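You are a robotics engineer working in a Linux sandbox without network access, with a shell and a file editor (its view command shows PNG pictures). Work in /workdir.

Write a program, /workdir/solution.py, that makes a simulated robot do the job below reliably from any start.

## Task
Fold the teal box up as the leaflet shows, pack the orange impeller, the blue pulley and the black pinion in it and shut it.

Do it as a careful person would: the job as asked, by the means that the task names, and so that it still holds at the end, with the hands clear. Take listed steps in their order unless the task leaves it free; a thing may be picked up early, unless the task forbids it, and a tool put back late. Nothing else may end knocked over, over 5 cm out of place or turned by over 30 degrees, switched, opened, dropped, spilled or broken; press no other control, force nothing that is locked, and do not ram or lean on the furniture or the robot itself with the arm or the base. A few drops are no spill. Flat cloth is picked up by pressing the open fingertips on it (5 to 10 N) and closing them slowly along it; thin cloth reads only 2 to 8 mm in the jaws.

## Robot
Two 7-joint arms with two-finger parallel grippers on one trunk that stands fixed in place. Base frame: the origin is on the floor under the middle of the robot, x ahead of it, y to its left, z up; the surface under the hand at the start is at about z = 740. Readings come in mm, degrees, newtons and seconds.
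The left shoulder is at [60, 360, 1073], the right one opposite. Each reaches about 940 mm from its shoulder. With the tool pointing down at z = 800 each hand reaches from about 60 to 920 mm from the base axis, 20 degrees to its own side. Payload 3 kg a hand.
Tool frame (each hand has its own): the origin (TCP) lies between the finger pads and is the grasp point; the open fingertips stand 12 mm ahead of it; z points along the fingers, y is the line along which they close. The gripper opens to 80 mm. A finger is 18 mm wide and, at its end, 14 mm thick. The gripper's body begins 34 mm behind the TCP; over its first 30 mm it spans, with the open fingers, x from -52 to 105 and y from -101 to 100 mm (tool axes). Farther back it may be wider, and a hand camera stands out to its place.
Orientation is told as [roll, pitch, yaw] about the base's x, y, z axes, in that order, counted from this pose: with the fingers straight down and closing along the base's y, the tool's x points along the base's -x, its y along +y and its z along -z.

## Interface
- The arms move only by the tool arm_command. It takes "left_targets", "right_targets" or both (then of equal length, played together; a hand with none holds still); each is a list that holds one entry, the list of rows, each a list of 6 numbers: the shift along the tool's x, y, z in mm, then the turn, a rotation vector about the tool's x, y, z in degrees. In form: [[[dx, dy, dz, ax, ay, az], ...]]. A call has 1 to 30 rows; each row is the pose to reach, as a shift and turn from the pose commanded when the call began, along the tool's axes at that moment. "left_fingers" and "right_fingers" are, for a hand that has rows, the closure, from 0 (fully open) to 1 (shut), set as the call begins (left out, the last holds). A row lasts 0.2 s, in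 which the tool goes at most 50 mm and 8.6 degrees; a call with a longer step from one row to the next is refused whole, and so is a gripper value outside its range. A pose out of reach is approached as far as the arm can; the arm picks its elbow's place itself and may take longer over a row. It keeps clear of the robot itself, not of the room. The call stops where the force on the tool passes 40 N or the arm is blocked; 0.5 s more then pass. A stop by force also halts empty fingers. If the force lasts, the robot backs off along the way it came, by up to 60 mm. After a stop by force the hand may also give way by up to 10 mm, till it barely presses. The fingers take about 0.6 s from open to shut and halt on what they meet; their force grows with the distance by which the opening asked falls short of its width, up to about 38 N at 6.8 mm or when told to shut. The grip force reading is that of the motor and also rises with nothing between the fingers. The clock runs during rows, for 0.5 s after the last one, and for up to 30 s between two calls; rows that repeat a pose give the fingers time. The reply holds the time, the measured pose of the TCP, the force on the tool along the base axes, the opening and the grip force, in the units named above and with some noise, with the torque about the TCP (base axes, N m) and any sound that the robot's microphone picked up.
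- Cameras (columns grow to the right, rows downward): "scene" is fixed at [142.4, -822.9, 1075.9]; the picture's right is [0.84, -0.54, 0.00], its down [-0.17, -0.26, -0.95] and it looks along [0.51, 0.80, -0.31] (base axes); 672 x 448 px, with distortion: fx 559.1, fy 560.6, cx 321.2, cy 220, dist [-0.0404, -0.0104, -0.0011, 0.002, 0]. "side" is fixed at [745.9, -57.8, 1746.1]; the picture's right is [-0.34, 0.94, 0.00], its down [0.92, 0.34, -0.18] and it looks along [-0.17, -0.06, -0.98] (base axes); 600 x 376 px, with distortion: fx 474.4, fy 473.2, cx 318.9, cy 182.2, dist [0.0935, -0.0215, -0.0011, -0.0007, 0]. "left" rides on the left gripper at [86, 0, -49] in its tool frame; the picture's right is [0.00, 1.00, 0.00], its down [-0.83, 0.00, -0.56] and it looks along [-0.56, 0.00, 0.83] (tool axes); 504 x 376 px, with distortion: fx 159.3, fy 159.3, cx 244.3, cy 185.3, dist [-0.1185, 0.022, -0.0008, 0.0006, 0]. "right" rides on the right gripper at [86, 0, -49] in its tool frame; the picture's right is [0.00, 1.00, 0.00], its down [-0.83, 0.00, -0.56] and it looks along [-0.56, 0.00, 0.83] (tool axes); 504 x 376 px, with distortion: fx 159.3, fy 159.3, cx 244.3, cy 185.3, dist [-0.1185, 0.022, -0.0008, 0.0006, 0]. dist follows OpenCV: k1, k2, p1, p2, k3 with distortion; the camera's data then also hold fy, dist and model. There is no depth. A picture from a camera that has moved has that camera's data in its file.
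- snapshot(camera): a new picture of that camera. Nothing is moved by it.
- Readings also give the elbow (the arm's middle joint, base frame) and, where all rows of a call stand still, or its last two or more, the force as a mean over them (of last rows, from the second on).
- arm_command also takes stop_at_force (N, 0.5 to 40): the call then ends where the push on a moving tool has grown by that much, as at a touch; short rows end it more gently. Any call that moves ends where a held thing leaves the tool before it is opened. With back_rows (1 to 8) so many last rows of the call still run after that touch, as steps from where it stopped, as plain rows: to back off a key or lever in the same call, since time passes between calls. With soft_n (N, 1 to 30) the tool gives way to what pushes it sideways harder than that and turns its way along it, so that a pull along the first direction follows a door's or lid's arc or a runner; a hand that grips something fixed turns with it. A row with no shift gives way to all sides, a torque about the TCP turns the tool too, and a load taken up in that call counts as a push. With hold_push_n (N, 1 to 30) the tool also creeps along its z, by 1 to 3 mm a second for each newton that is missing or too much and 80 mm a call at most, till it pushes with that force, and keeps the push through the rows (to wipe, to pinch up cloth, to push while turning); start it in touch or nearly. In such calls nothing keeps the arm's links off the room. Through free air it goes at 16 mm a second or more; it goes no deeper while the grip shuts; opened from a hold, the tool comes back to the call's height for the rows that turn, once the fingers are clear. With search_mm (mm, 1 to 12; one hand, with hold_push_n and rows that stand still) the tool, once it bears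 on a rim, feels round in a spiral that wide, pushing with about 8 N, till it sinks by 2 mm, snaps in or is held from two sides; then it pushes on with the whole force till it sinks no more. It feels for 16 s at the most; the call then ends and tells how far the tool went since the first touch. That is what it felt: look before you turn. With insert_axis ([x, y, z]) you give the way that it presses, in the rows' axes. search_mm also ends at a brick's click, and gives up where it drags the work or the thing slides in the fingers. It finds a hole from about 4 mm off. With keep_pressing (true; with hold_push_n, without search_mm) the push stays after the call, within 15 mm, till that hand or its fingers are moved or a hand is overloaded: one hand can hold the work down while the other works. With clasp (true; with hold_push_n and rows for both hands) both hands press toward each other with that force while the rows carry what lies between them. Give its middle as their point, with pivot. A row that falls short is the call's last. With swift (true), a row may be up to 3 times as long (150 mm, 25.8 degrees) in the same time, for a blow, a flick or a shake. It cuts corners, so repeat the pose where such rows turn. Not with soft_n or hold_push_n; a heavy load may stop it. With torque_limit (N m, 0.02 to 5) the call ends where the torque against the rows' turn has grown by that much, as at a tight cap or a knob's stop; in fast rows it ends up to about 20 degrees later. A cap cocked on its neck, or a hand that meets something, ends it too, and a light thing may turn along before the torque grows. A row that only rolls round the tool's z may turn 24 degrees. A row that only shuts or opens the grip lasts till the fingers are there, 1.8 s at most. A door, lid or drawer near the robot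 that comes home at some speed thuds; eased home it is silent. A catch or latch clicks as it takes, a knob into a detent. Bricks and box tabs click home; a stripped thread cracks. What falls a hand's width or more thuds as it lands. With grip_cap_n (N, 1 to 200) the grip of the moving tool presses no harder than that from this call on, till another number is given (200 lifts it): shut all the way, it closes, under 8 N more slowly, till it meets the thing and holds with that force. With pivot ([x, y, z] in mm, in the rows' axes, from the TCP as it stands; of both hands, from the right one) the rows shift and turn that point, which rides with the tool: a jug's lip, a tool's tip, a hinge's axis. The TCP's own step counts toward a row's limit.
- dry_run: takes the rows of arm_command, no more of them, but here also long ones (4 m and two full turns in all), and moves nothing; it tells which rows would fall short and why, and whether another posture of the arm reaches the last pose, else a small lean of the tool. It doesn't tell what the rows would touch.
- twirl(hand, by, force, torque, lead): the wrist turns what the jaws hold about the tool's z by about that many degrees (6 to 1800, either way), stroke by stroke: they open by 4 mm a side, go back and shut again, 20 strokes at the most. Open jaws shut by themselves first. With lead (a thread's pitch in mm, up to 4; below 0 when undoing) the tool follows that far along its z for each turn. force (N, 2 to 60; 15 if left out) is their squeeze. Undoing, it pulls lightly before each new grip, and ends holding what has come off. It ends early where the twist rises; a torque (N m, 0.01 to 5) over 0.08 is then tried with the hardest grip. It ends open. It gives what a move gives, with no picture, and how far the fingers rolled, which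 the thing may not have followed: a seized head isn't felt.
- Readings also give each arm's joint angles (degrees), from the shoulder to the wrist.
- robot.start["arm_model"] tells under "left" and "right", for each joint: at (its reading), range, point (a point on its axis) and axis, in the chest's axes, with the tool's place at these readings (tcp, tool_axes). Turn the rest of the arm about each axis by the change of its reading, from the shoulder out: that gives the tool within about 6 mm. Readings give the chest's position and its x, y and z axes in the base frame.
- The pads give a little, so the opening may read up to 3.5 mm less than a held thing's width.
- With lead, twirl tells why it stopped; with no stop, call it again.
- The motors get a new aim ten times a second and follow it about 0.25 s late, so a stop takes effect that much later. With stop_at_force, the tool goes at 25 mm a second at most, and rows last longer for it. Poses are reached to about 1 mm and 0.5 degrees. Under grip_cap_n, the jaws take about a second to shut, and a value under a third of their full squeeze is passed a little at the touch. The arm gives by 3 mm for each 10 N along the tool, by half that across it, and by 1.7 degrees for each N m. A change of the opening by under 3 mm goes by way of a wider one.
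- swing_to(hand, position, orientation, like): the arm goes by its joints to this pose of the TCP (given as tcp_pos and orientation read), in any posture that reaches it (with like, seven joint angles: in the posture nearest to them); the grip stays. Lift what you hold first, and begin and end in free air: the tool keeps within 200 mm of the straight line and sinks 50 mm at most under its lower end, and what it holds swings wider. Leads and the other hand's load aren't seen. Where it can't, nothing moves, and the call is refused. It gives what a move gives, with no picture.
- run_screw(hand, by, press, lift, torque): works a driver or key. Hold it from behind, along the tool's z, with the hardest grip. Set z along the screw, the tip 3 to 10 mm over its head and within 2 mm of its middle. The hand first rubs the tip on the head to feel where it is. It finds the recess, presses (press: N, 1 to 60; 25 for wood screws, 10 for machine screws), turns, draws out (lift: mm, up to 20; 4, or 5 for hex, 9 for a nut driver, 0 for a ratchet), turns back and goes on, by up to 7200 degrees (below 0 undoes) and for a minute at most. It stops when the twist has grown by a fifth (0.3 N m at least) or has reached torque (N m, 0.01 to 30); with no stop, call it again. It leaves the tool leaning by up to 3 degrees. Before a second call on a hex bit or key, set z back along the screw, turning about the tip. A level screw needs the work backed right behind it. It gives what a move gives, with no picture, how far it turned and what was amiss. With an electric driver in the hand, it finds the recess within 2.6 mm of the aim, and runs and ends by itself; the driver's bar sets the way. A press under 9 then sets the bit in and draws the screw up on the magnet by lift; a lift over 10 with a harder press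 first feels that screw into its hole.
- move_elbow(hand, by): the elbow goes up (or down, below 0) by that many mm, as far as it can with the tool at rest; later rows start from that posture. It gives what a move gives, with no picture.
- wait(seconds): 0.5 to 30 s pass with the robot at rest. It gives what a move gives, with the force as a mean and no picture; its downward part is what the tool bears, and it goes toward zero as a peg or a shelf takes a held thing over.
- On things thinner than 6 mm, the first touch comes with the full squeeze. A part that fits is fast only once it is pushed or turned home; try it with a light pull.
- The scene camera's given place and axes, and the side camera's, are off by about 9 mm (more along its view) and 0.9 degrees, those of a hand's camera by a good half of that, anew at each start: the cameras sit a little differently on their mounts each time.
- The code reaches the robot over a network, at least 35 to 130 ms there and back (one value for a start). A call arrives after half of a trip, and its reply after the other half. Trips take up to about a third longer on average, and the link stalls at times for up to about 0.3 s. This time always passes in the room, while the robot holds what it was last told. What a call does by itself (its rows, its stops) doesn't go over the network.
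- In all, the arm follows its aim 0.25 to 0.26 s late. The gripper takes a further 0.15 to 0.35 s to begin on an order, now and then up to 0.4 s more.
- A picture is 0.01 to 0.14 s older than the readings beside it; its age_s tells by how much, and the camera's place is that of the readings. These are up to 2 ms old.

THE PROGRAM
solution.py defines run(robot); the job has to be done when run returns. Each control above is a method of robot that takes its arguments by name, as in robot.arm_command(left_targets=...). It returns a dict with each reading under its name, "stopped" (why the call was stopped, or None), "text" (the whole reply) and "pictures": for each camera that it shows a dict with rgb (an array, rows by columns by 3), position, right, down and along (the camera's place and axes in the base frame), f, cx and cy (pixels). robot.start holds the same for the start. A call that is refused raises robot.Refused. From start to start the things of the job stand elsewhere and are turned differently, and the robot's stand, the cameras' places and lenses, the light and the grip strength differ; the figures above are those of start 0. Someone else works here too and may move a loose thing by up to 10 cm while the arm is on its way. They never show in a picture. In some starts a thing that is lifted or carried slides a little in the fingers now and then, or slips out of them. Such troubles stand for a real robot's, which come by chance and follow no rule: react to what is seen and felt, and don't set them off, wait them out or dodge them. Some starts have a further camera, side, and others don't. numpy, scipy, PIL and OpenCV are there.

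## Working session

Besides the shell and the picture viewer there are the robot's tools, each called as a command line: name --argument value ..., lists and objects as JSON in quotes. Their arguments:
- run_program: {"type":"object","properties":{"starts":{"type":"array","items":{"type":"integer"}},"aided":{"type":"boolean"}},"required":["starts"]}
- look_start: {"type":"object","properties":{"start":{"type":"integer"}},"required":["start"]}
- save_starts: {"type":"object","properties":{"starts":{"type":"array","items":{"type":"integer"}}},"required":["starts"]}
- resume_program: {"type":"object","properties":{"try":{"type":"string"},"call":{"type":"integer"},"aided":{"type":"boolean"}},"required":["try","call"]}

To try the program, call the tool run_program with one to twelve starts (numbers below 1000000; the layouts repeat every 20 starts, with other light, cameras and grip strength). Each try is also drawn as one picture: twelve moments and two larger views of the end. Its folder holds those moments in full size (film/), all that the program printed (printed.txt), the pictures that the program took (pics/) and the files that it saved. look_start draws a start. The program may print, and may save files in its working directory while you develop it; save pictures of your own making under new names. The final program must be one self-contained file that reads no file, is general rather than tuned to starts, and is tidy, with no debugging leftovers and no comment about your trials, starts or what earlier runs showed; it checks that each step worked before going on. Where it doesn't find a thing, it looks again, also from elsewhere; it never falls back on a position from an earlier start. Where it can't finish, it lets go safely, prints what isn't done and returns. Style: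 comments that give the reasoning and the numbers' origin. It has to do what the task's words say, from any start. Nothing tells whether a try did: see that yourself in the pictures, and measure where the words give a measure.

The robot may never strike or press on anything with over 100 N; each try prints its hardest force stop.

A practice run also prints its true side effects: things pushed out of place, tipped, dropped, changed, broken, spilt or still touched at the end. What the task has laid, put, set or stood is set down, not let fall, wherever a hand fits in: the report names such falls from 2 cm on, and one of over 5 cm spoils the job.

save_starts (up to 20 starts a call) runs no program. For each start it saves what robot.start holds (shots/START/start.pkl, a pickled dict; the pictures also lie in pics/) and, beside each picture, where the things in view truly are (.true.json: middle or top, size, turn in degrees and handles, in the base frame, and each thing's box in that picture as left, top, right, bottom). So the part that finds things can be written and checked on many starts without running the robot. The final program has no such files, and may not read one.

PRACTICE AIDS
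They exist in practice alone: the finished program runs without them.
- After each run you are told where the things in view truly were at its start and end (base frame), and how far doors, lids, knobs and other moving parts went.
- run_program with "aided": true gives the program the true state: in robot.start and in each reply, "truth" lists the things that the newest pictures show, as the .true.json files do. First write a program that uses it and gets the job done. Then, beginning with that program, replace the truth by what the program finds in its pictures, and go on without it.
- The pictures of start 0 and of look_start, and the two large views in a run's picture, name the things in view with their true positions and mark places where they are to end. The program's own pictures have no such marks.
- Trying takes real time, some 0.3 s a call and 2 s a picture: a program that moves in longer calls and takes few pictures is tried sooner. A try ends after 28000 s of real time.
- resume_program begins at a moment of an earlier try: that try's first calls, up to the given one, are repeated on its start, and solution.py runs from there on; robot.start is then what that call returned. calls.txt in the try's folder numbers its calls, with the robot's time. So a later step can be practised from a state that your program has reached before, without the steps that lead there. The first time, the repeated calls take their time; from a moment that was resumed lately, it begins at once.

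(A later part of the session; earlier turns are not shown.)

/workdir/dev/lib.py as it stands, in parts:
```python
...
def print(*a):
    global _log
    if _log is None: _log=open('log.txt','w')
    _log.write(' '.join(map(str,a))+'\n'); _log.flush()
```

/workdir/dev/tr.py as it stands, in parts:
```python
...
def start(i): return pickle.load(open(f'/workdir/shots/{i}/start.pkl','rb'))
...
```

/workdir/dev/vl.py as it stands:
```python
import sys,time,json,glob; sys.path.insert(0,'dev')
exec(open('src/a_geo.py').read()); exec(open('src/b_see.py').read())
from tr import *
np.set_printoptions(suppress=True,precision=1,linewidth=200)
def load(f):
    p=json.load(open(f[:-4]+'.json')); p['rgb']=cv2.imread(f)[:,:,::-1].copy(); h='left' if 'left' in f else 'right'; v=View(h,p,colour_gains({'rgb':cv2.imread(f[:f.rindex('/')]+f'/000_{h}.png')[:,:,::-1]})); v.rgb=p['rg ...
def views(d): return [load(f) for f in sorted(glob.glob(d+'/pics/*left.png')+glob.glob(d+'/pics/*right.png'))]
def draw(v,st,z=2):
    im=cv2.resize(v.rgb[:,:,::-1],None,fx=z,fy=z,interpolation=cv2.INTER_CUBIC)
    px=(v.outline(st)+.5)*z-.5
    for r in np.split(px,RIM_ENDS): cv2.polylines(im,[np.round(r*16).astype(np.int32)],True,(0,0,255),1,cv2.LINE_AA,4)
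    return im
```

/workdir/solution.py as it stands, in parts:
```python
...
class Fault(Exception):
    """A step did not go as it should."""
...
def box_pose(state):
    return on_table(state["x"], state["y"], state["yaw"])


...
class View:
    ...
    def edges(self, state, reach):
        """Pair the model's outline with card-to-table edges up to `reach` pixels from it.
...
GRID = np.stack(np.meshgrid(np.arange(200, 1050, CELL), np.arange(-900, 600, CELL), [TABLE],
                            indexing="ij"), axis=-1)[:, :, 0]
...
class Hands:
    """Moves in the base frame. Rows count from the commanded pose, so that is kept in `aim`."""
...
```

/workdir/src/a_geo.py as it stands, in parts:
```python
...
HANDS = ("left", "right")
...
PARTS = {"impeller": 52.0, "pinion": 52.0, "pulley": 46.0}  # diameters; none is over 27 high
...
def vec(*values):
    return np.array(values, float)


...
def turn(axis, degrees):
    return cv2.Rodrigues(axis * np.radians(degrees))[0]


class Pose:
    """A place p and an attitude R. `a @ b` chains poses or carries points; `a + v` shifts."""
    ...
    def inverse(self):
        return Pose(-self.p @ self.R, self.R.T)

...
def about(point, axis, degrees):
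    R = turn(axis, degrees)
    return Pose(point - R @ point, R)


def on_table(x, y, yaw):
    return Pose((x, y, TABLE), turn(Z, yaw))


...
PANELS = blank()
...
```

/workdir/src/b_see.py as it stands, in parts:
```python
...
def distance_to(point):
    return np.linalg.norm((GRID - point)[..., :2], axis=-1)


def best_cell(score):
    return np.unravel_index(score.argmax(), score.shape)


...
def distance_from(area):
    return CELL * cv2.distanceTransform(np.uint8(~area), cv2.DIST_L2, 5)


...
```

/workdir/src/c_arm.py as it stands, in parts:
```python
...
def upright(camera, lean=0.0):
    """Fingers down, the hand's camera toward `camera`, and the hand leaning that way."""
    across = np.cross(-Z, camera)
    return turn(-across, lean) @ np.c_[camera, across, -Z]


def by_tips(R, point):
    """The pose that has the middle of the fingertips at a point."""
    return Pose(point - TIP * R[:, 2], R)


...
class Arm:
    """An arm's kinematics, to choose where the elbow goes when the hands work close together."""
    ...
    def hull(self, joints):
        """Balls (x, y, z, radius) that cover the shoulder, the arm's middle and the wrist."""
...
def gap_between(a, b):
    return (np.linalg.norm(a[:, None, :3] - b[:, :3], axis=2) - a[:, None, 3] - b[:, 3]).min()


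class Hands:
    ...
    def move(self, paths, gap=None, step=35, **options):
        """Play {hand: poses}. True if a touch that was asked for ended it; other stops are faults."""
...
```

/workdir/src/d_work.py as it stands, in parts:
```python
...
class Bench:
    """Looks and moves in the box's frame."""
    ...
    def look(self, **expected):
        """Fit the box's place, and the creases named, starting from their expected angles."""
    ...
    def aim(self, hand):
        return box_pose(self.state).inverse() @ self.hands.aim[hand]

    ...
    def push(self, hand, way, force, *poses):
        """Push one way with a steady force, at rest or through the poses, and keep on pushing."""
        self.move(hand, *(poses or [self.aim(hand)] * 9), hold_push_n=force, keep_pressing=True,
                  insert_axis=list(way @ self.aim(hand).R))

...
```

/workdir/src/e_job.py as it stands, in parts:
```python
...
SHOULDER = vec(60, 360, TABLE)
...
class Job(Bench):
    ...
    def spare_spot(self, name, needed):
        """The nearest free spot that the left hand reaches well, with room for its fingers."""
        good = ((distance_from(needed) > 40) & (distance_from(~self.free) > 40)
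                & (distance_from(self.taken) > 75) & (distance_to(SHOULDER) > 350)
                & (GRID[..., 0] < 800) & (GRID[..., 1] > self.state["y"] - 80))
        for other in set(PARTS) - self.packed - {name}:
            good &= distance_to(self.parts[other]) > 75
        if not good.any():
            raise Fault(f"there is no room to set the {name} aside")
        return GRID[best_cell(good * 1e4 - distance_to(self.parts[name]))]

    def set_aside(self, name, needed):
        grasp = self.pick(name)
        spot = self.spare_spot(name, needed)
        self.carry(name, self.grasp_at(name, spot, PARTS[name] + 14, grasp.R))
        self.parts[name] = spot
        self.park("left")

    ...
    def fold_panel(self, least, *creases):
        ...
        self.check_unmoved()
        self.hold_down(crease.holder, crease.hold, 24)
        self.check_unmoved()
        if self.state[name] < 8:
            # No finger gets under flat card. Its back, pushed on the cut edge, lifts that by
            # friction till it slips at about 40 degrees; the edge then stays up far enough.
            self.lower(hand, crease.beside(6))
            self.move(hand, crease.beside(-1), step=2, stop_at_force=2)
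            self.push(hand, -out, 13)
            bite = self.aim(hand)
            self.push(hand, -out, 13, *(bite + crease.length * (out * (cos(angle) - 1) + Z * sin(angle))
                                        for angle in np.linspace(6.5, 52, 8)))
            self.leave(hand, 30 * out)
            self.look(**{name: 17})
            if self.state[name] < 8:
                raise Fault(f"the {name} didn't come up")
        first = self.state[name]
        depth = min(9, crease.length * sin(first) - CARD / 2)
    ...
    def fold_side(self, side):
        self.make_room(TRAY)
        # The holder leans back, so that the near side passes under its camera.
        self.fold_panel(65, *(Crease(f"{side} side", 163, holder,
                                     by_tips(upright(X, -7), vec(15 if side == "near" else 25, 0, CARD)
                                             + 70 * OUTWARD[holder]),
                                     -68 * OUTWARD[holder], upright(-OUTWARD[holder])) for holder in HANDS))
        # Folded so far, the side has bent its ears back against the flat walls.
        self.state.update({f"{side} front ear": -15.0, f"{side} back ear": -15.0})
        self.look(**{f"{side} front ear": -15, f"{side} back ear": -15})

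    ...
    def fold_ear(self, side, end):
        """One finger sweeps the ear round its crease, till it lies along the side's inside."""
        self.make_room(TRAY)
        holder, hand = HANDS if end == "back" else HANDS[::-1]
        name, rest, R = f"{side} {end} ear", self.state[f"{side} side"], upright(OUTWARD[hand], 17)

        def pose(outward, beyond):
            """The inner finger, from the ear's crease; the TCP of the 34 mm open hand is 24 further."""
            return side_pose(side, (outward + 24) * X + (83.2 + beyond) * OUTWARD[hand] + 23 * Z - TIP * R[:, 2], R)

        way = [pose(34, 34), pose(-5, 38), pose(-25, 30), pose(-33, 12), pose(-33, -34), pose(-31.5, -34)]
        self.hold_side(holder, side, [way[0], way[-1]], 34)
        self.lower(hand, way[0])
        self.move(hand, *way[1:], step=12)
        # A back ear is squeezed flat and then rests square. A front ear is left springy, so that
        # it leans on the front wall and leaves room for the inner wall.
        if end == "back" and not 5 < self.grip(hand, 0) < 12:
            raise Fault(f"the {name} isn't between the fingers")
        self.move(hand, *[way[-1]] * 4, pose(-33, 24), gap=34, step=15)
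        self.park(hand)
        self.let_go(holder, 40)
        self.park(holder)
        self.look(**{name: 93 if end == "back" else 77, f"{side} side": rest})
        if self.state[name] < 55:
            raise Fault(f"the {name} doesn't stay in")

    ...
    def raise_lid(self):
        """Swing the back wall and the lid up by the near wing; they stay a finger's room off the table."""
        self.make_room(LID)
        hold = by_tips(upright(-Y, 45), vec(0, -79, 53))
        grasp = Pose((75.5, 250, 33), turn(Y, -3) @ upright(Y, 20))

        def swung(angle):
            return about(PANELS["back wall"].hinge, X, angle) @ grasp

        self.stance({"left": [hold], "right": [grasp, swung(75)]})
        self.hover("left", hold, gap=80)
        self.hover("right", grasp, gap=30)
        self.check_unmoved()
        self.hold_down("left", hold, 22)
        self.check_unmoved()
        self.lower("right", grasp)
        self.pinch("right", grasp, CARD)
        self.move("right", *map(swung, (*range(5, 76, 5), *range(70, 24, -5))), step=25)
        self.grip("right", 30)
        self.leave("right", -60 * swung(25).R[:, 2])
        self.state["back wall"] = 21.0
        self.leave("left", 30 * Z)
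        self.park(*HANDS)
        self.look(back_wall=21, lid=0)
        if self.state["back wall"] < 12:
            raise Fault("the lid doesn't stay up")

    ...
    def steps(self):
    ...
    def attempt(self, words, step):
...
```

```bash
    # ------------------------------------------------------------ when a step fails

    def withdraw(self):
        """Set down what is held, open, and back away along the fingers."""
        for hand in HANDS:
            self.hands.settle(hand)
            pose = self.hands.aim[hand]
            if self.hands.gap(hand) > 30 and self.hands.reading[f"{hand}_grasp_force"] > 10:
                self.hands.move({hand: [pose.at_height(TABLE + GRASP)]}, step=3, stop_at_force=3)
            self.grip(hand, min(80, self.hands.gap(hand) + 20), grip_cap_n=200)
            if pose.p[2] < TABLE + 150:
                self.leave(hand, -60 * self.aim(hand).R[:, 2])

    def recover(self):
        """Take stock from the ends: any crease may have changed, and the box may lie elsewhere."""
        if self.free is not None:
            self.park(*HANDS)
            self.look(**{name: self.state[name] for name, panel in PANELS.items() if panel.parent})

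    def steps(self):
        return [
            ("find the blank and the parts", self.survey),
            *((f"fold the {side} side", partial(self.fold_side, side)) for side in ("near", "far")),
            *((f"fold the {side} {end} ear", partial(self.fold_ear, side, end))
              for end in ("back", "front") for side in ("near", "far")),
            ("fold the front", self.fold_front),
            *((f"fold the {name}", partial(self.fold_lid_panel, name)) for name in ("near wing", "far wing", "flap")),
            ("raise the lid", self.raise_lid),
            *((f"pack the {name}", partial(self.pack, name)) for name in SLOTS),
            ("shut the lid", self.shut),
        ]

    def attempt(self, words, step):
        for retry in range(4):
            try:
                if retry:
                    self.recover()
                step()
                return True
            except (Fault, self.hands.robot.Refused) as fault:
                print(f"Trying to {words}: {fault}")
                with suppress(Fault, self.hands.robot.Refused):
                    self.withdraw()
        return False


def run(robot):
    job = Job(robot)
    steps = job.steps()
    while steps and job.attempt(*steps[0]):
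        steps.pop(0)
    print("Not done: " + ", ".join(words for words, _ in steps) if steps else "The box is packed and shut.")
E
sed -i 's/^from itertools import product/from contextlib import suppress\nfrom functools import partial\nfrom itertools import product/; s/^from scipy.optimize/from scipy.ndimage import maximum_filter1d\nfrom scipy.optimize/' src/a_geo.py
cat > dev/build.sh <<'E'
#!/bin/bash
cd /workdir; cat src/a_geo.py src/b_see.py src/c_arm.py src/d_work.py src/e_job.py "$@" > solution.py
E
cat > dev/t8.py <<'E'
# offline planning check on all layouts
exec(open('dev/vl.py').read())
for f in ('c_arm','d_work','e_job'): exec(open(f'src/{f}.py').read())
N={'impeller':'orange impeller','pinion':'black pinion','pulley':'blue pulley'}; ims=[]
class Rb: pass
class Stop(Exception): pass
for i in range(20):
    V=sum((views(f'shots/{k}') for k in (i,i+20,i+40)),[]); T=truth(i); b=T['teal box']; rb=Rb(); rb.start=start(i); J=Job(rb)
    J.state.update(x=b['centre'][0],y=b['centre'][1],yaw=b['yaw']); J.parts={k:vec(*T[N[k]]['centre'][:2],TABLE) for k in PARTS}
    J.free,J.taken=map_table(V,J.state,J.parts.values()); g1,g2=J.best_place(TRAY),J.best_place(LID)
    need=J.swept(g1)|cover(g1,TRAY['fingers']); all_=need|cover(g2,LID['fingers']); im=np.dstack([J.free*120,J.free*160,J.free*200+J.taken*255]).astype(np.uint8); im[all_]=im[all_]*.6+(0,60,0); out=[]
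    for r in np.split(cells(rims(J.state,[Z])[0]),RIM_ENDS): cv2.polylines(im,[r],True,(120,120,0))
    for n in sorted(PARTS,key=lambda p:-J.parts[p][1]):
        p=J.parts[n]; cv2.circle(im,tuple(map(int,cells(p))),6,(255,0,0),1)
        if (all_&(distance_to(p)<32)).any():
            try: J.parts[n]=J.spare_spot(n,all_); out.append(n[:3]); cv2.line(im,tuple(map(int,cells(p))),tuple(map(int,cells(J.parts[n]))),(0,0,0)); cv2.circle(im,tuple(map(int,cells(J.parts[n]))),6,(255,0,0),-1)
            except Fault: out.append('NOROOM')
    cv2.putText(im,str(i),(105,20),0,.6,(255,255,255)); ims.append(im[:180,80:350])
    R=[]
    def stance(*plans):
        box=box_pose(J.state); R.append(' '.join('%.0f/%d/%d'%J.hands.best_elbows([(box@l,box@r) for l,r in product(p['left'],p['right'])]) for p in plans)); raise Stop
    J.stance=stance; J.make_room=lambda s:0; J.park=lambda *a:0; J.look=lambda **k:0
    for k,(w,s) in enumerate(J.steps()):
        if k==0 or 'pack' in w: continue
        if k>=2: g=g1 if k<8 else g2; J.state.update(x=g.p[0],y=g.p[1],yaw=180)
        if 'shut' in w: J.state['back wall']=21
        try: s()
        except Stop: pass
    print(i,b['centre'][:2],b['yaw'],g1.p[:2],g2.p[:2],out,R[0],'|',[r.split('/')[0] for r in R[1:]] if i else R[1:],flush=True)
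cv2.imwrite('dev/v/a.png',np.vstack([np.hstack(ims[k:k+5]) for k in range(0,20,5)]))
E
time python dev/t8.py | tr -d "'" | sed 's/\.0//g'
```

```text
0 [643, -149] 155 [548. -52.] [548. -52.] [imp, pin] 10/45/0 45/30/15 | [41/0/30 40/30/15, 41/15/15, 58/45/0, 58/15/15, 58/30/0, 58/0/30, 29/0/45, 23/0/45, 54/15/30, -17/0/0, 60/0/0]
1 [450, -61] -168 [432. -52.] [444. -52.] [pul, pin] 10/0/15 46/0/30 | [41, 22, 58, 39, 58, 39, 33, 47, 42, 58, 60]
2 [580, -120] 170 [496. -52.] [504. -52.] [imp, pin] 45/30/15 46/0/30 | [41, 23, 58, 58, 58, 59, 37, 33, 54, -15, 60]
3 [523, -204] -179 [472. -48.] [472. -52.] [pul, imp, pin] 43/45/0 46/0/30 | [41, 23, 58, 58, 58, 59, 43, 40, 54, 58, 60]
4 [462, -231] 164 [504. -52.] [496. -52.] [pin, pul, imp] -20/0/15 47/0/15 | [41, 24, 58, 57, 58, 57, 38, 35, 54, -14, 60]
5 [517, -173] 178 [484. -52.] [496. -52.] [pul, pin] 45/45/0 46/0/30 | [40, 23, 58, 58, 58, 59, 38, 35, 54, -14, 60]
6 [634, -141] 146 [520. -52.] [520. -52.] [pin, pul] -3/45/0 45/30/15 | [41, 27, 58, 58, 58, 58, 34, 29, 54, -16, 60]
7 [562, -63] 176 [480. -52.] [492. -52.] [pul, imp] 45/30/15 46/0/30 | [40, 22, 58, 57, 58, 58, 39, 36, 54, -14, 60]
8 [505, -224] -169 [520. -72.] [520. -52.] [pul, imp, pin] 46/45/0 40/0/45 | [41, 23, 58, 58, 58, 58, 34, 29, 54, -16, 60]
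9 [648, -224] -176 [520. -52.] [520. -52.] [imp, pin] 45/15/30 27/0/45 | [41, 28, 58, 58, 58, 58, 34, 29, 54, -16, 60]
10 [590, -52] -172 [484. -52.] [496. -52.] [imp, pin] 46/15/15 45/0/45 | [40, 23, 58, 58, 58, 59, 38, 35, 54, -14, 60]
11 [594, -193] -169 [500. -52.] [512. -52.] [pin, pul] 46/0/30 28/0/45 | [41, 23, 58, 55, 58, 56, 35, 31, 54, -15, 60]
12 [490, -113] -153 [500. -48.] [500. -52.] [imp, pin, pul] 45/30/0 29/0/45 | [41, 24, 58, 57, 58, 57, 37, 34, 54, -14, 60]
13 [513, -187] 158 [500. -52.] [488. -48.] [NOROOM] 45/45/0 46/15/15 | [41, 23, 58, 55, 58, 56, 42, 37, 54, -13, 60]
14 [628, -177] 165 [520. -52.] [520. -52.] [pin, imp] 34/45/15 45/15/30 | [41, 27, 58, 58, 58, 58, 34, 29, 54, -16, 60]
15 [534, -124] 174 [480. -76.] [476. -52.] [imp, pul, pin] 45/45/0 46/0/30 | [40, 22, 58, 45, 58, 45, 42, 39, 54, 58, 60]
16 [558, -53] -161 [500. -52.] [512. -52.] [imp] 46/0/30 38/0/45 | [41, 24, 58, 55, 58, 56, 35, 31, 54, -15, 60]
17 [521, -100] 147 [496. -52.] [520. -52.] [pul, imp] 26/45/0 46/0/30 | [41, 23, 58, 58, 58, 59, 34, 29, 54, -16, 60]
18 [487, -48] -178 [460. -52.] [472. -52.] [pin, imp] 46/30/0 47/0/15 | [41, 21, 58, 51, 58, 52, 43, 40, 54, 58, 60]
19 [472, -176] -159 [ 448. -112.] [460. -52.] [pin, imp, pul] 42/30/0 36/0/45 | [41, 26, 58, 34, 58, 16, 45, 43, 55, 58, 60]
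real	0m56.204s
user	0m55.866s
sys	0m0.212s
```

View /workdir/dev/v/a.png

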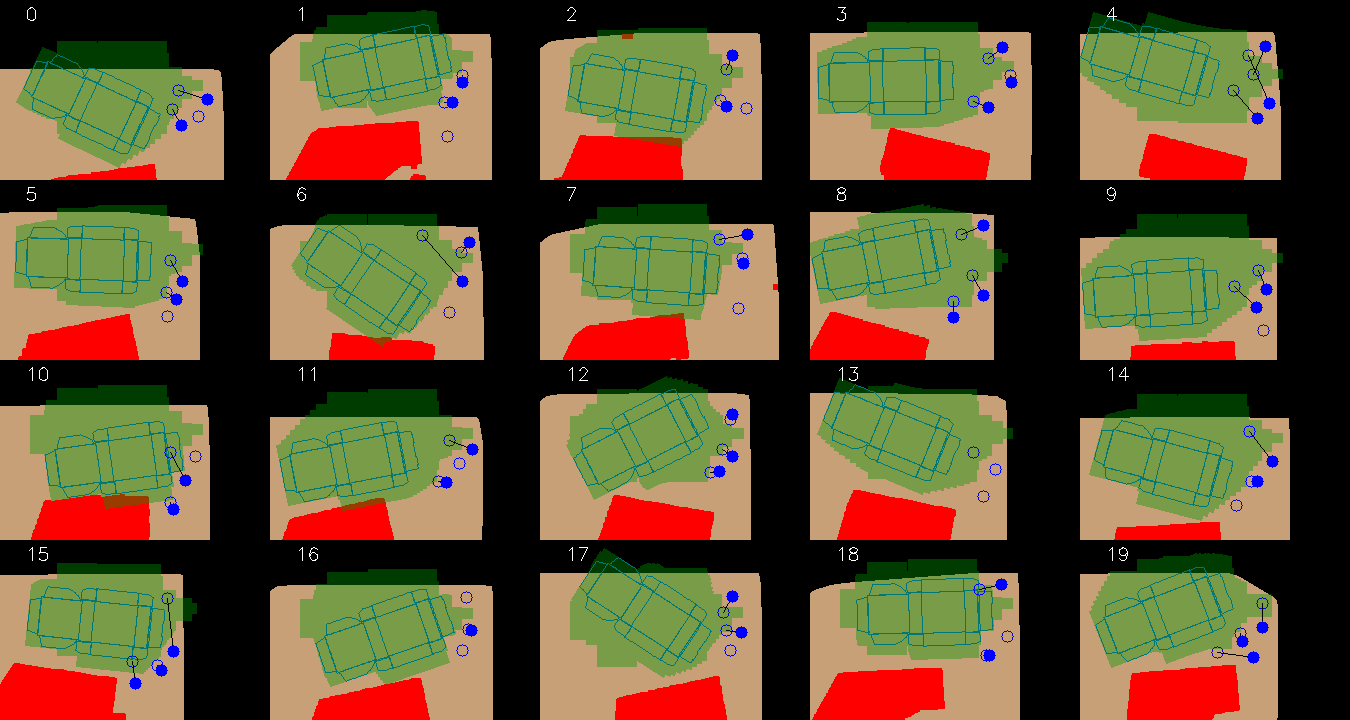

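```bash
cd /workdir
cat > dev/t9.py <<'E'
exec(open('dev/vl.py').read())
for f in ('c_arm','d_work','e_job'): exec(open(f'src/{f}.py').read())
s=start(2); A={h:Arm(s,h) for h in HANDS}; print(A['right'].limits)
grasp = Pose((75.5, 250, 33), turn(Y, -3) @ upright(Y, 20)); hold = by_tips(upright(-Y, 45), vec(0, -79, 53))
for x in (470,520,548):
  B=on_table(x,-52,180); L={sw:A['left'].inverse(B@hold,sw) for sw in (0,30)}
  for ang in (60,75):
    for sw in (-30,-15,0,15,30,45):
        q=A['right'].inverse(B@about(PANELS["back wall"].hinge, X, ang) @ grasp,sw)
        print(x,ang,sw,None if q is None else (q.round().astype(int).tolist(),[round(gap_between(np.vstack(A['left'].hull(l)),np.vstack(A['right'].hull(q)))) for l in L.values()],round(gap_between(*A['right'].hull(q)[::2]))))
E
python dev/t9.py
```

```text
[[-164.  -99. -164.    6. -164.  -33. -209.]
 [ 164.   99.  164.  174.  164.  179.  119.]]
470 60 -30 ([123, 30, -82, 144, 0, 59, -53], [68, 158], 184)
470 60 -15 ([115, 15, -75, 143, -16, 61, -40], [68, 159], 170)
470 60 0 ([39, 4, 0, 142, -31, 67, -28], [68, 158], 198)
470 60 15 ([-34, 16, 73, 141, -43, 75, -19], [68, 158], 142)
470 60 30 ([-42, 30, 82, 139, -52, 85, -11], [68, 158], 139)
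470 60 45 ([-44, 45, 86, 138, -60, 96, -5], [69, 158], 138)
470 75 -30 ([111, 34, -65, 131, -8, 75, -44], [-12, 78], 232)
470 75 -15 ([92, 21, -45, 130, -20, 79, -33], [-12, 78], 235)
470 75 0 ([47, 15, 0, 129, -31, 85, -23], [-12, 78], 241)
470 75 15 ([4, 22, 45, 127, -41, 92, -14], [-12, 78], 205)
470 75 30 ([-14, 34, 64, 126, -49, 102, -7], [-12, 78], 195)
470 75 45 ([-21, 47, 74, 125, -57, 112, 0], [-12, 78], 192)
520 60 -30 ([109, 31, -73, 137, -2, 59, -55], [62, 60], 214)
520 60 -15 ([93, 18, -58, 136, -18, 62, -43], [61, 59], 207)
520 60 0 ([35, 10, 0, 135, -33, 67, -31], [61, 59], 221)
520 60 15 ([-21, 18, 57, 133, -44, 76, -22], [61, 60], 175)
520 60 30 ([-35, 31, 73, 132, -54, 86, -15], [61, 59], 167)
520 60 45 ([-40, 46, 81, 131, -63, 97, -10], [61, 60], 166)
520 75 -30 ([100, 36, -59, 124, -10, 75, -46], [-16, -18], 255)
520 75 -15 ([80, 25, -38, 123, -23, 79, -36], [-16, -18], 259)
520 75 0 ([43, 20, 0, 122, -34, 85, -26], [-16, -18], 260)
520 75 15 ([8, 25, 38, 120, -44, 93, -18], [-16, -18], 230)
520 75 30 ([-10, 36, 59, 119, -53, 103, -11], [-16, -18], 217)
520 75 45 ([-19, 49, 71, 118, -61, 113, -5], [-16, -18], 213)
548 60 -30 ([101, 32, -68, 132, -3, 59, -57], [59, 56], 230)
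548 60 -15 ([84, 19, -51, 132, -19, 62, -44], [59, 56], 226)
548 60 0 ([33, 13, 0, 130, -33, 68, -33], [59, 56], 234)
548 60 15 ([-15, 20, 50, 129, -45, 76, -24], [59, 56], 194)
548 60 30 ([-31, 32, 68, 127, -55, 86, -18], [59, 56], 184)
548 60 45 ([-37, 46, 78, 126, -64, 97, -12], [59, 56], 181)
548 75 -30 ([94, 37, -56, 120, -11, 76, -47], [-17, -24], 269)
548 75 -15 ([74, 27, -35, 119, -24, 80, -37], [-17, -24], 274)
548 75 0 ([41, 23, 0, 117, -36, 86, -28], [-17, -24], 272)
548 75 15 ([10, 27, 34, 116, -46, 94, -20], [-17, -24], 245)
548 75 30 ([-8, 37, 56, 115, -55, 103, -14], [-17, -24], 231)
548 75 45 ([-17, 49, 68, 113, -63, 114, -9], [-17, -24], 226)
```

```bash
cd /workdir; python - <<'E'
s=open('src/e_job.py').read()
a=s.index('        good = ((distance_from(needed)'); b=s.index('    def set_aside')
s=s[:a]+'''        slack = np.min([distance_from(needed) - 32, distance_from(~self.free) - 30,
                        distance_from(self.taken) - 62, distance_to(SHOULDER) - 340,
                        850 - GRID[..., 0], GRID[..., 1] - self.state["y"] + 90,
                        *(distance_to(self.parts[other]) - 64 for other in PARTS if other != name)], axis=0)
        cell = best_cell(30 * np.minimum(slack, 12) - distance_to(self.parts[name]))
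        if slack[cell] < 0:
            raise Fault(f"there is no room to set the {name} aside")
        return GRID[cell]

'''+s[b:]
s=s.replace("[grasp, swung(75)]","[grasp, swung(66)]").replace("(*range(5, 76, 5), *range(70, 24, -5))","(*range(6, 67, 6), *range(60, 19, -5))").replace("swung(25)","swung(20)").replace('self.state["back wall"] = 21.0','self.state["back wall"] = 16.0').replace("back_wall=21, lid=0","back_wall=16, lid=0").replace('self.state["back wall"] < 12','self.state["back wall"] < 10')
open('src/e_job.py','w').write(s)
E
cat > dev/hooks.py <<'E'

# ======== DEV HOOKS (never in the final program) ========
import pickle as _pk, time as _tm
_L=open('log.txt','w'); _N=[0]; _T={}
def _log(*a): _L.write(' '.join(map(str,a))+'\n'); _L.flush()
_print=print
def print(*a): _print(*a); _log('!!',f'[{_N[0]}]',*a)
class _Robot:
    def __init__(s,r): s._r=r; s.start=r.start; s.Refused=r.Refused
    def __getattr__(s,n):
        def f(**k):
            _N[0]+=1; r=getattr(s._r,n)(**k)
            for t in r.get('truth') or []: _T[t['name']]=dict(t,at=_N[0])
            if r.get('stopped') and 'was asked' not in r['stopped']: _log('  STOP',_N[0],r['stopped'][:110])
            for l in r.get('text','').split('\n'):
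                if 'reach' in l or 'leant' in l or 'short' in l: _log('  ::',_N[0],l[:170])
            if r.get('heard'): _log('  heard',_N[0],r['heard'])
            if n=='arm_command' and VERB:
                J=_J[0]; B=box_pose(J.state); h='left' if 'left_targets' in k else 'right'
                _log('    ',_N[0],h[0],(B.inverse()@r[h+'_tcp_pos']).round(1),'F',(B.R.T@r[h+'_wrist_force']).round().astype(int),'g',r[h+'_finger_gap'],'touch' if r['stopped'] else '',_ang(_N[0]))
            return r
        return f
def _tn(n): return 'teal box '+n.replace('near','right').replace('far','left').replace('t wing','t lid wing').replace('flap','lid flap').replace('rright','rear')
def _ab(n): return ''.join(w[0] for w in n.split()) if ' ' in n else n
def _ang(since): return ' '.join(f"{_ab(n)}={_T[_tn(n)]['now']:.0f}" for n in PANELS if _tn(n) in _T and _T[_tn(n)]['at']>=since and abs(_T[_tn(n)]['now']-_A.get(n,0))>1.5 and not _A.update({n:_T[_tn(n)]['now']}))
_A={}; _J=[None]
_fit=fit; _last=[0]
_look=Bench.look
def _lk(s,**e):
    try: m=_look(s,**e)
    except Fault: _log('  look failed',_N[0]); raise
    st=s.state; b=_T.get('teal box'); t=''
    if b and b['at']>=_N[0]-1: d=box_pose(st).inverse()@vec(*b['centre']); t=f"err {d[0]:.0f},{d[1]:.0f},{(st['yaw']-b['yaw']+180)%360-180:.0f}"
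    bad=t and (abs(d[:2]).max()>1.8 or abs((st['yaw']-b['yaw']+180)%360-180)>1.2)
    e=[n.replace('_',' ') for n in e]; n_=sum(len(v.edges(st,2)[0]) for v in s.views)
    if e or bad or m>3 or VERB: _log('  look',_N[0],f"{st['x']:.0f},{st['y']:.0f},{st['yaw']:.0f} mv{m:.0f}",t,'n',n_,' '.join(f"{_ab(n)}~{st[n]:.0f}" for n in e),'|',_ang(_N[0]-1))
    _S.append((_N[0],dict(st),dict(_T))); _pk.dump(_S,open('looks.pkl','wb'))
    return m
_S=[]; Bench.look=_lk
_be=Hands.best_elbows
def _b(s,p):
    r=_be(s,p)
    if r[0]<20 or VERB: _log('  room %.0f %d %d'%r)
    return r
Hands.best_elbows=_b
_sa=Job.set_aside
def _s(s,n,z): _log('  aside',n,s.parts[n].round()); _sa(s,n,z); _log('   to',s.parts[n].round())
Job.set_aside=_s
def run(robot):
    R=_Robot(robot); first=0
    if RESUME:
        first,_N[0],d,hd=_pk.load(open(RESUME,'rb')); job=Job.__new__(Job); job.__dict__.update(d); job.hands=Hands.__new__(Hands); job.hands.__dict__.update(hd); job.hands.robot=R; job.hands.reading=robot.start
        job.hands.arms={h:Arm(job.hands.start0,h) for h in HANDS}; job.hands.aim={h:Pose(*job.hands.aim[h]) for h in HANDS}
    else: job=Job(R); job.hands.start0={k:robot.start[k] for k in ('arm_model','chest position','chest axes')}
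    _J[0]=job; steps=job.steps()
    for i in range(first,min(len(steps),LAST+1)):
        hd={k:v for k,v in job.hands.__dict__.items() if k not in ('robot','reading','arms')}; hd['aim']={h:(p.p,p.R) for h,p in hd['aim'].items()}
        _pk.dump((i,_N[0],{k:v for k,v in job.__dict__.items() if k not in ('hands','views')},hd),open(f'step{i}.pkl','wb'))
        _log(f"#{i} {steps[i][0]} call {_N[0]} t={job.hands.reading['clock']:.0f}")
        if not job.attempt(*steps[i]): _print('FAILED',steps[i][0]); break
    else: _print('ALL STEPS DONE')
    _log('end',_N[0],job.hands.reading['clock'])
E
cat > dev/b.sh <<'E'
#!/bin/bash
# dev/b.sh VERB LAST TRIES [RESUME pkl]
cd /workdir; bash dev/build.sh dev/hooks.py; sed -i "s/for retry in range(4):/for retry in range(${3:-4}):/" solution.py
echo "VERB=${1:-0}; LAST=${2:-99}; RESUME='${4:+/workdir/runs/$4}'" >> solution.py; python -c "import solution"
E
cat > dev/log.sh <<'E'
#!/bin/bash
n=$(ls /workdir/runs | tail -1 | cut -d_ -f1); for d in /workdir/runs/${n}_${1:+start}${1:-*}; do echo "== $d"; cat $d/log.txt | sed 's/  */ /g; s/\. / /g; s/\.]/]/g; s/\[ /[/g' | cut -c1-220; grep -A12 Traceback $d/printed.txt | cut -c1-200; done
E
bash dev/b.sh 0 99 1
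```

```text
(no output)
```

run_program --starts '[2]' --aided true

```text
start 2: the program ran to its end; ended at 88 s after 53 calls; force stops 1, the hardest at 40 N; side effects: none; picture: runs/054_start2/film.png
truly, at the start (base frame, mm): teal box middle [580.0, -120.0, 742.0], turned 170.0 degrees; orange impeller middle [476.0, 163.0, 752.0], turned 87.0 degrees; teal box inside top [580.0, -122.0, 743.0], turned 170.0 degrees; blue pulley middle [633.0, 243.0, 753.0], turned -96.0 degrees; black pinion middle [599.0, 138.0, 753.0], turned -170.0 degrees; teal box back wall middle [561.0, -231.0, 742.0], turned to -0.1 degrees (shut 90.0, open 0.0); teal box left back ear middle [667.0, -249.0, 742.0], turned to -0.0 degrees (shut 90.0, open 0.0); teal box left side middle [686.0, -138.0, 742.0], turned to -0.0 degrees (shut 90.0, open 0.0); box leaflet middle [835.0, -209.0, 873.0], turned -92.0 degrees; teal box right back ear middle [456.0, -212.0, 742.0], turned to -0.0 degrees (shut 90.0, open 0.0); teal box lid middle [543.0, -336.0, 741.0], turned to 0.1 degrees (shut 90.0, open 0.0); teal box left lid wing middle [638.0, -356.0, 741.0], turned to 0.0 degrees (shut 90.0, open 0.0); teal box right side middle [474.0, -102.0, 742.0], turned to -0.0 degrees (shut 90.0, open 0.0); teal box right lid wing middle [447.0, -323.0, 741.0], turned to 0.0 degrees (shut 90.0, open 0.0); teal box front wall middle [599.0, -10.0, 742.0], turned to 0.0 degrees (shut 90.0, open 0.0); teal box left front ear middle [705.0, -28.0, 742.0], turned to 0.0 degrees (shut 90.0, open 0.0)
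truly, at the end (base frame, mm): teal box middle [591.0, -126.0, 741.0], turned 168.0 degrees; orange impeller middle [411.0, 188.0, 752.0], turned 87.0 degrees; teal box inside top [590.0, -128.0, 743.0], turned 168.0 degrees; blue pulley middle [633.0, 243.0, 753.0], turned -96.0 degrees; black pinion middle [621.0, 158.0, 753.0], turned -154.0 degrees; teal box back wall middle [567.0, -236.0, 741.0], turned to -0.0 degrees (shut 90.0, open 0.0); teal box right front ear middle [509.0, 6.0, 742.0], turned to 0.1 degrees (shut 90.0, open 0.0); teal box right side middle [486.0, -104.0, 742.0], turned to 0.5 degrees (shut 90.0, open 0.0); teal box right back ear middle [463.0, -213.0, 742.0], turned to 0.4 degrees (shut 90.0, open 0.0); teal box left back ear middle [672.0, -257.0, 742.0], turned to 0.1 degrees (shut 90.0, open 0.0); teal box left side middle [695.0, -148.0, 742.0], turned to 0.1 degrees (shut 90.0, open 0.0); teal box lid middle [545.0, -340.0, 741.0], turned to 0.0 degrees (shut 90.0, open 0.0); teal box front wall middle [614.0, -16.0, 742.0], turned to 0.0 degrees (shut 90.0, open 0.0); teal box wall top middle [620.0, 12.0, 742.0], turned to 0.0 degrees (shut 90.0, open 0.0); teal box right lid wing middle [450.0, -324.0, 742.0], turned to 0.0 degrees (shut 90.0, open 0.0); teal box inner wall middle [626.0, 40.0, 742.0], turned to -0.0 degrees (shut 90.0, open 0.0)
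truly, parts that move: teal box back wall turns from 90 (shut) to 0 (open) degrees: -0.1 at the start, -0.1 to 0 on the way, -0 at the end; teal box left back ear turns from 90 (shut) to 0 (open) degrees: -0 at the start, -0 to 0.1 on the way, 0.1 at the end; teal box left side turns from 90 (shut) to 0 (open) degrees: -0 at the start, -0 to 0.1 on the way, 0.1 at the end; teal box right back ear turns from 90 (shut) to 0 (open) degrees: -0 at the start, -0 to 0.4 on the way, 0.4 at the end; teal box lid turns from 90 (shut) to 0 (open) degrees: 0.1 at the start, -0 to 0.1 on the way, 0 at the end; teal box left lid wing turns from 90 (shut) to 0 (open) degrees: 0 at the start, 0 to 0 on the way, 0 at the end; teal box right side turns from 90 (shut) to 0 (open) degrees: -0 at the start, -0 to 0.5 on the way, 0.5 at the end; teal box right lid wing turns from 90 (shut) to 0 (open) degrees: 0 at the start, 0 to 0 on the way, 0 at the end
Trying to fold the near side: stopped in row 4 (right hand): the force on the tool passed its limit at 40 N (the readings are from after the stop); the commanded pose is now the measured one
FAILED fold the near side
```

```bash
cd /workdir; bash dev/log.sh
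```

```text
== /workdir/runs/054_start2
#0 find the blank and the parts call 0 t=0
#1 fold the near side call 9 t=12
 aside impeller [479 163 740]
 to [408 188 740]
 aside pinion [602 137 740]
 to [624 160 740]
 STOP 49 stopped in row 4 (right hand): the force on the tool passed its limit at 40 N (the readings are from after the
!! [49] Trying to fold the near side: stopped in row 4 (right hand): the force on the tool passed its limit at 40 N (the readings are from after the stop); the commanded pose is now the measured one
end 53 88.1
```

```bash
cd /workdir; python - <<'E'
s=open('dev/hooks.py').read()
s=s.replace("def _log(*a): _L.write(' '.join(map(str,a))+'\\n'); _L.flush()","_V=open('verbose.txt','w')\ndef _v(*a): _V.write(' '.join(map(str,a))+'\\n'); _V.flush()\ndef _log(*a): _L.write(' '.join(map(str,a))+'\\n'); _L.flush(); _v(*a)")
s=s.replace("if n=='arm_command' and VERB:","if n=='arm_command':").replace("_log('    ',_N[0],h[0],","_v('    ',_N[0],h[0],len(k[h+'_targets'][0]),''.join(q[0].upper() for q in k if not q.startswith(HANDS)),")
s=s.replace("    if e or bad or m>3 or VERB: _log(","    (_log if e or bad or m>3 else _v)(").replace("    if r[0]<20 or VERB: _log(","    (_log if r[0]<20 else _v)(")
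open('dev/hooks.py','w').write(s)
E
cat > dev/vb.sh <<'E'
#!/bin/bash
# dev/vb.sh start from to [run]
n=${4:-$(ls /workdir/runs | tail -1 | cut -d_ -f1)}; awk -v a=$2 -v b=$3 '{for(i=1;i<=2;i++) if($i ~ /^[0-9]+$/){c=$i+0;break}} c>=a&&c<=b' /workdir/runs/${n}_start$1/verbose.txt | sed 's/  */ /g; s/\. / /g; s/\.]/]/g; s/\[ /[/g' | cut -c1-200
E
sed -n 36,53p runs/054_start2/calls.txt | tr '\n' ';'; ls runs/054_start2/pics | tail -8 | tr '\n' ' '; bash dev/b.sh 0 1 1 054_start2/step1.pkl
```

```text
36 62.6 s arm_command;37 65.0 s arm_command;38 65.1 s snapshot;39 65.2 s snapshot;40 66.3 s arm_command;41 69.5 s arm_command;42 71.1 s arm_command;43 73.5 s arm_command;44 73.6 s snapshot;45 73.7 s snapshot;46 74.9 s arm_command;47 78.5 s arm_command;48 80.2 s arm_command;49 81.5 s arm_command;50 83.7 s arm_command;51 84.9 s arm_command;52 86.9 s arm_command;53 88.1 s arm_command;048_left.json 048_left.png 049_right.json 049_right.png 055_left.json 055_left.png 056_right.json 056_right.png 
```

resume_program --try "054_start2" --call 9 --aided true

```text
start 2: the program ran to its end; ended at 108 s after 56 calls; force stops 0; side effects: none; picture: runs/055_start2/film.png
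truly, at the start (base frame, mm): teal box middle [580.0, -120.0, 742.0], turned 170.0 degrees; orange impeller middle [476.0, 163.0, 752.0], turned 87.0 degrees; teal box inside top [580.0, -122.0, 743.0], turned 170.0 degrees; blue pulley middle [633.0, 243.0, 753.0], turned -96.0 degrees; black pinion middle [599.0, 138.0, 753.0], turned -170.0 degrees; teal box back wall middle [561.0, -231.0, 742.0], turned to -0.1 degrees (shut 90.0, open 0.0); teal box left back ear middle [667.0, -249.0, 742.0], turned to -0.0 degrees (shut 90.0, open 0.0); teal box left side middle [686.0, -138.0, 742.0], turned to -0.0 degrees (shut 90.0, open 0.0); box leaflet middle [835.0, -209.0, 873.0], turned -92.0 degrees; teal box right back ear middle [456.0, -212.0, 742.0], turned to -0.0 degrees (shut 90.0, open 0.0); teal box lid middle [543.0, -336.0, 741.0], turned to 0.1 degrees (shut 90.0, open 0.0); teal box left lid wing middle [638.0, -356.0, 741.0], turned to 0.0 degrees (shut 90.0, open 0.0); teal box right side middle [474.0, -102.0, 742.0], turned to -0.0 degrees (shut 90.0, open 0.0); teal box right lid wing middle [447.0, -323.0, 741.0], turned to 0.0 degrees (shut 90.0, open 0.0); teal box front wall middle [599.0, -10.0, 742.0], turned to 0.0 degrees (shut 90.0, open 0.0); teal box left front ear middle [705.0, -28.0, 742.0], turned to 0.0 degrees (shut 90.0, open 0.0)
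truly, at the end (base frame, mm): teal box middle [586.0, -122.0, 742.0], turned 169.0 degrees; orange impeller middle [411.0, 188.0, 752.0], turned 88.0 degrees; teal box inside top [586.0, -124.0, 743.0], turned 169.0 degrees; blue pulley middle [633.0, 243.0, 753.0], turned -96.0 degrees; black pinion middle [613.0, 164.0, 753.0], turned -155.0 degrees; teal box right front ear middle [512.0, 5.0, 764.0], turned to -25.7 degrees (shut 90.0, open 0.0); teal box lid middle [543.0, -337.0, 742.0], turned to 0.0 degrees (shut 90.0, open 0.0); teal box lid flap middle [523.0, -437.0, 741.0], turned to -0.0 degrees (shut 90.0, open 0.0); teal box inner wall middle [620.0, 44.0, 742.0], turned to -0.0 degrees (shut 90.0, open 0.0); teal box wall top middle [614.0, 16.0, 742.0], turned to -0.0 degrees (shut 90.0, open 0.0); teal box left lid wing middle [637.0, -359.0, 742.0], turned to 0.0 degrees (shut 90.0, open 0.0); teal box right lid wing middle [447.0, -321.0, 742.0], turned to 0.0 degrees (shut 90.0, open 0.0); teal box front wall middle [609.0, -12.0, 742.0], turned to 0.0 degrees (shut 90.0, open 0.0); teal box back wall middle [564.0, -232.0, 742.0], turned to -0.0 degrees (shut 90.0, open 0.0); teal box right side middle [502.0, -105.0, 767.0], turned to 79.5 degrees (shut 90.0, open 0.0); teal box right back ear middle [468.0, -209.0, 764.0], turned to -25.8 degrees (shut 90.0, open 0.0)
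truly, parts that move: teal box back wall turns from 90 (shut) to 0 (open) degrees: -0.1 at the start, -0.1 to 0.1 on the way, -0 at the end; teal box left back ear turns from 90 (shut) to 0 (open) degrees: -0 at the start, -0 to 0.1 on the way, 0.1 at the end; teal box left side turns from 90 (shut) to 0 (open) degrees: -0 at the start, -0 to 0.1 on the way, 0.1 at the end; teal box right back ear turns from 90 (shut) to 0 (open) degrees: -0 at the start, -46.8 to 0.1 on the way, -25.8 at the end; teal box lid turns from 90 (shut) to 0 (open) degrees: 0.1 at the start, 0 to 0.1 on the way, 0 at the end; teal box left lid wing turns from 90 (shut) to 0 (open) degrees: 0 at the start, 0 to 0 on the way, 0 at the end; teal box right side turns from 90 (shut) to 0 (open) degrees: -0 at the start, -0 to 152.4 on the way, 79.5 at the end; teal box right lid wing turns from 90 (shut) to 0 (open) degrees: 0 at the start, 0 to 0 on the way, 0 at the end
ALL STEPS DONE
```

```bash
cd /workdir; bash dev/vb.sh 2 10 70
```

```text
 10 l 2 [74.6 -190.2 170.4] F [0 0 1] g 79.8 
 look 12 581,-119,170 mv0 err 1,2,0 n 364 | 
 aside impeller [479 163 740]
 13 l 14 [147.5 -259.9 85.1] F [0 -2 0] g 79.8 
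 15 l 1 [154.7 -259.6 85.2] F [0 0 1] g 79.8 
 16 l 14 S [155 -260.1 19.9] F [1 0 1] g 79.8 
 17 l 6 [155.1 -260.2 20 ] F [0 1 1] g 49.7 
 18 l 2 [155.3 -260.3 32 ] F [1 -1 0] g 49.7 
 19 l 6 [223 -273.1 31.8] F [0 -1 -1] g 49.7 
 20 l 5 S [223 -272.8 19.7] F [0 -1 0] g 49.7 touch 
 21 l 6 [223 -272.8 19.7] F [0 0 0] g 61.2 
 22 l 3 [224.2 -273.7 79.7] F [0 0 0] g 61.2 
 23 l 13 [73.4 -190 169.8] F [0 0 0] g 61.2 
 to [408 188 740]
 aside pinion [602 137 740]
 24 l 14 [23.4 -256.3 85.3] F [0 0 0] g 79.6 
 26 l 1 [22.8 -257.6 85.1] F [1 0 0] g 79.6 
 27 l 14 S [23 -257.3 20 ] F [1 0 0] g 79.6 
 28 l 6 [23 -257.3 20.2] F [1 -1 0] g 50.9 
 29 l 2 [23.1 -257.8 31.6] F [0 0 0] g 50.9 
 30 l 3 [13.1 -284.4 31.9] F [-1 1 0] g 50.9 
 31 l 5 S [12.4 -284.8 19.7] F [0 0 -1] g 50.9 touch 
 32 l 6 [13.4 -284.1 20.1] F [0 0 0] g 61.7 
 33 l 3 [13.3 -284.2 79.7] F [0 0 -1] g 61.7 
 34 l 15 [74.5 -190.7 170.1] F [0 0 0] g 61.7 
 to [616 164 740]
 room 45 30 15
 room 46 0 30
 36 r 14 [13.8 69.9 89.8] F [0 0 0] g 76.2 
 37 l 6 [151.5 -67.1 89.7] F [-1 0 0] g 0.1 
 look 39 581,-119,170 mv1 err 1,1,0 n 370 | 
 40 r 1 [13.6 70 89.9] F [0 0 1] g 76.2 
 41 r 14 S [13.9 70 24.8] F [0 0 1] g 76.2 
 42 r 5 S [14.2 69.8 16.4] F [0 -1 0] g 76.2 touch 
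 43 r 9 HKI [14.2 69.9 15.7] F [8 3 24] g 76.2 
 look 45 581,-120,170 mv1 err 1,0,0 n 149 | 
 46 l 1 [152.7 -68.3 89.8] F [0 0 0] g 0.1 
 47 l 15 S [153.4 -68.3 19.2] F [0 0 0] g 0.1 
 48 l 4 S [153.1 -68 12.8] F [1 -1 2] g 0.1 touch 
 49 l 9 HKI [139.8 -68.5 13.1] F [10 -3 4] g 0.1 
 50 l 8 HKI [118.1 -67.5 52.9] F [0 0 -1] g 0.1 ns=16
 51 l 2 [145.8 -68.4 52.5] F [0 0 0] g 0.1 
 look 53 588,-121,168 mv7 err 1,1,-1 n 95 ns~16 | 
 54 l 2 [157.1 -68.1 75.3] F [-1 0 0] g 0.1 
 55 l 1 [156.7 -67.7 75.6] F [-1 -1 0] g 0.1 
 56 l 12 S [156.3 -67.7 17.5] F [0 0 0] g 0.1 
 57 l 27 [57.1 -68.5 33.2] F [10 -4 12] g 0.1 ns=152 nfe=-47 nbe=-47
 58 l 10 [119.2 -67.5 55 ] F [0 0 0] g 0.1 ns=80 nfe=-26 nbe=-26
 59 l 7 [88.2 -185.4 170.4] F [1 0 1] g 0.1 
 60 r 4 [18.3 69.2 74.5] F [-1 0 0] g 75.8 
 61 r 14 [-3.4 265.6 171 ] F [0 0 0] g 75.8 
 look 63 588,-120,169 mv1 err 1,2,-0 n 319 ns~79 | 
 look 65 588,-120,169 mv0 err 1,2,-0 n 355 nfe~-26 nbe~-25 | 
end 65 107.6
```

```bash
cd /workdir; python - <<'E'
s=open('src/e_job.py').read()
s=s.replace('''            self.push(hand, -out, 13)
            bite''','''            if not self.move(hand, self.aim(hand) + 0.5 * Z, self.aim(hand) + (0.5 * Z - 11 * out),
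                             step=1.5, stop_at_force=4):
                raise Fault(f"the finger has missed the {name}'s edge")
            self.push(hand, -out, 13)
            bite''')
s=s.replace("pose(34, 34), pose(-5, 38)","pose(42, 34), pose(-5, 38)").replace('''        self.state.update({f"{side} front ear": -15.0, f"{side} back ear": -15.0})
        self.look(**{f"{side} front ear": -15, f"{side} back ear": -15})''','''        self.look(**{f"{side} front ear": -22, f"{side} back ear": -22})''').replace('side", 163,','side", 160,')
open('src/e_job.py','w').write(s)
E
bash dev/b.sh 0 99 1
```

```text
(no output)
```

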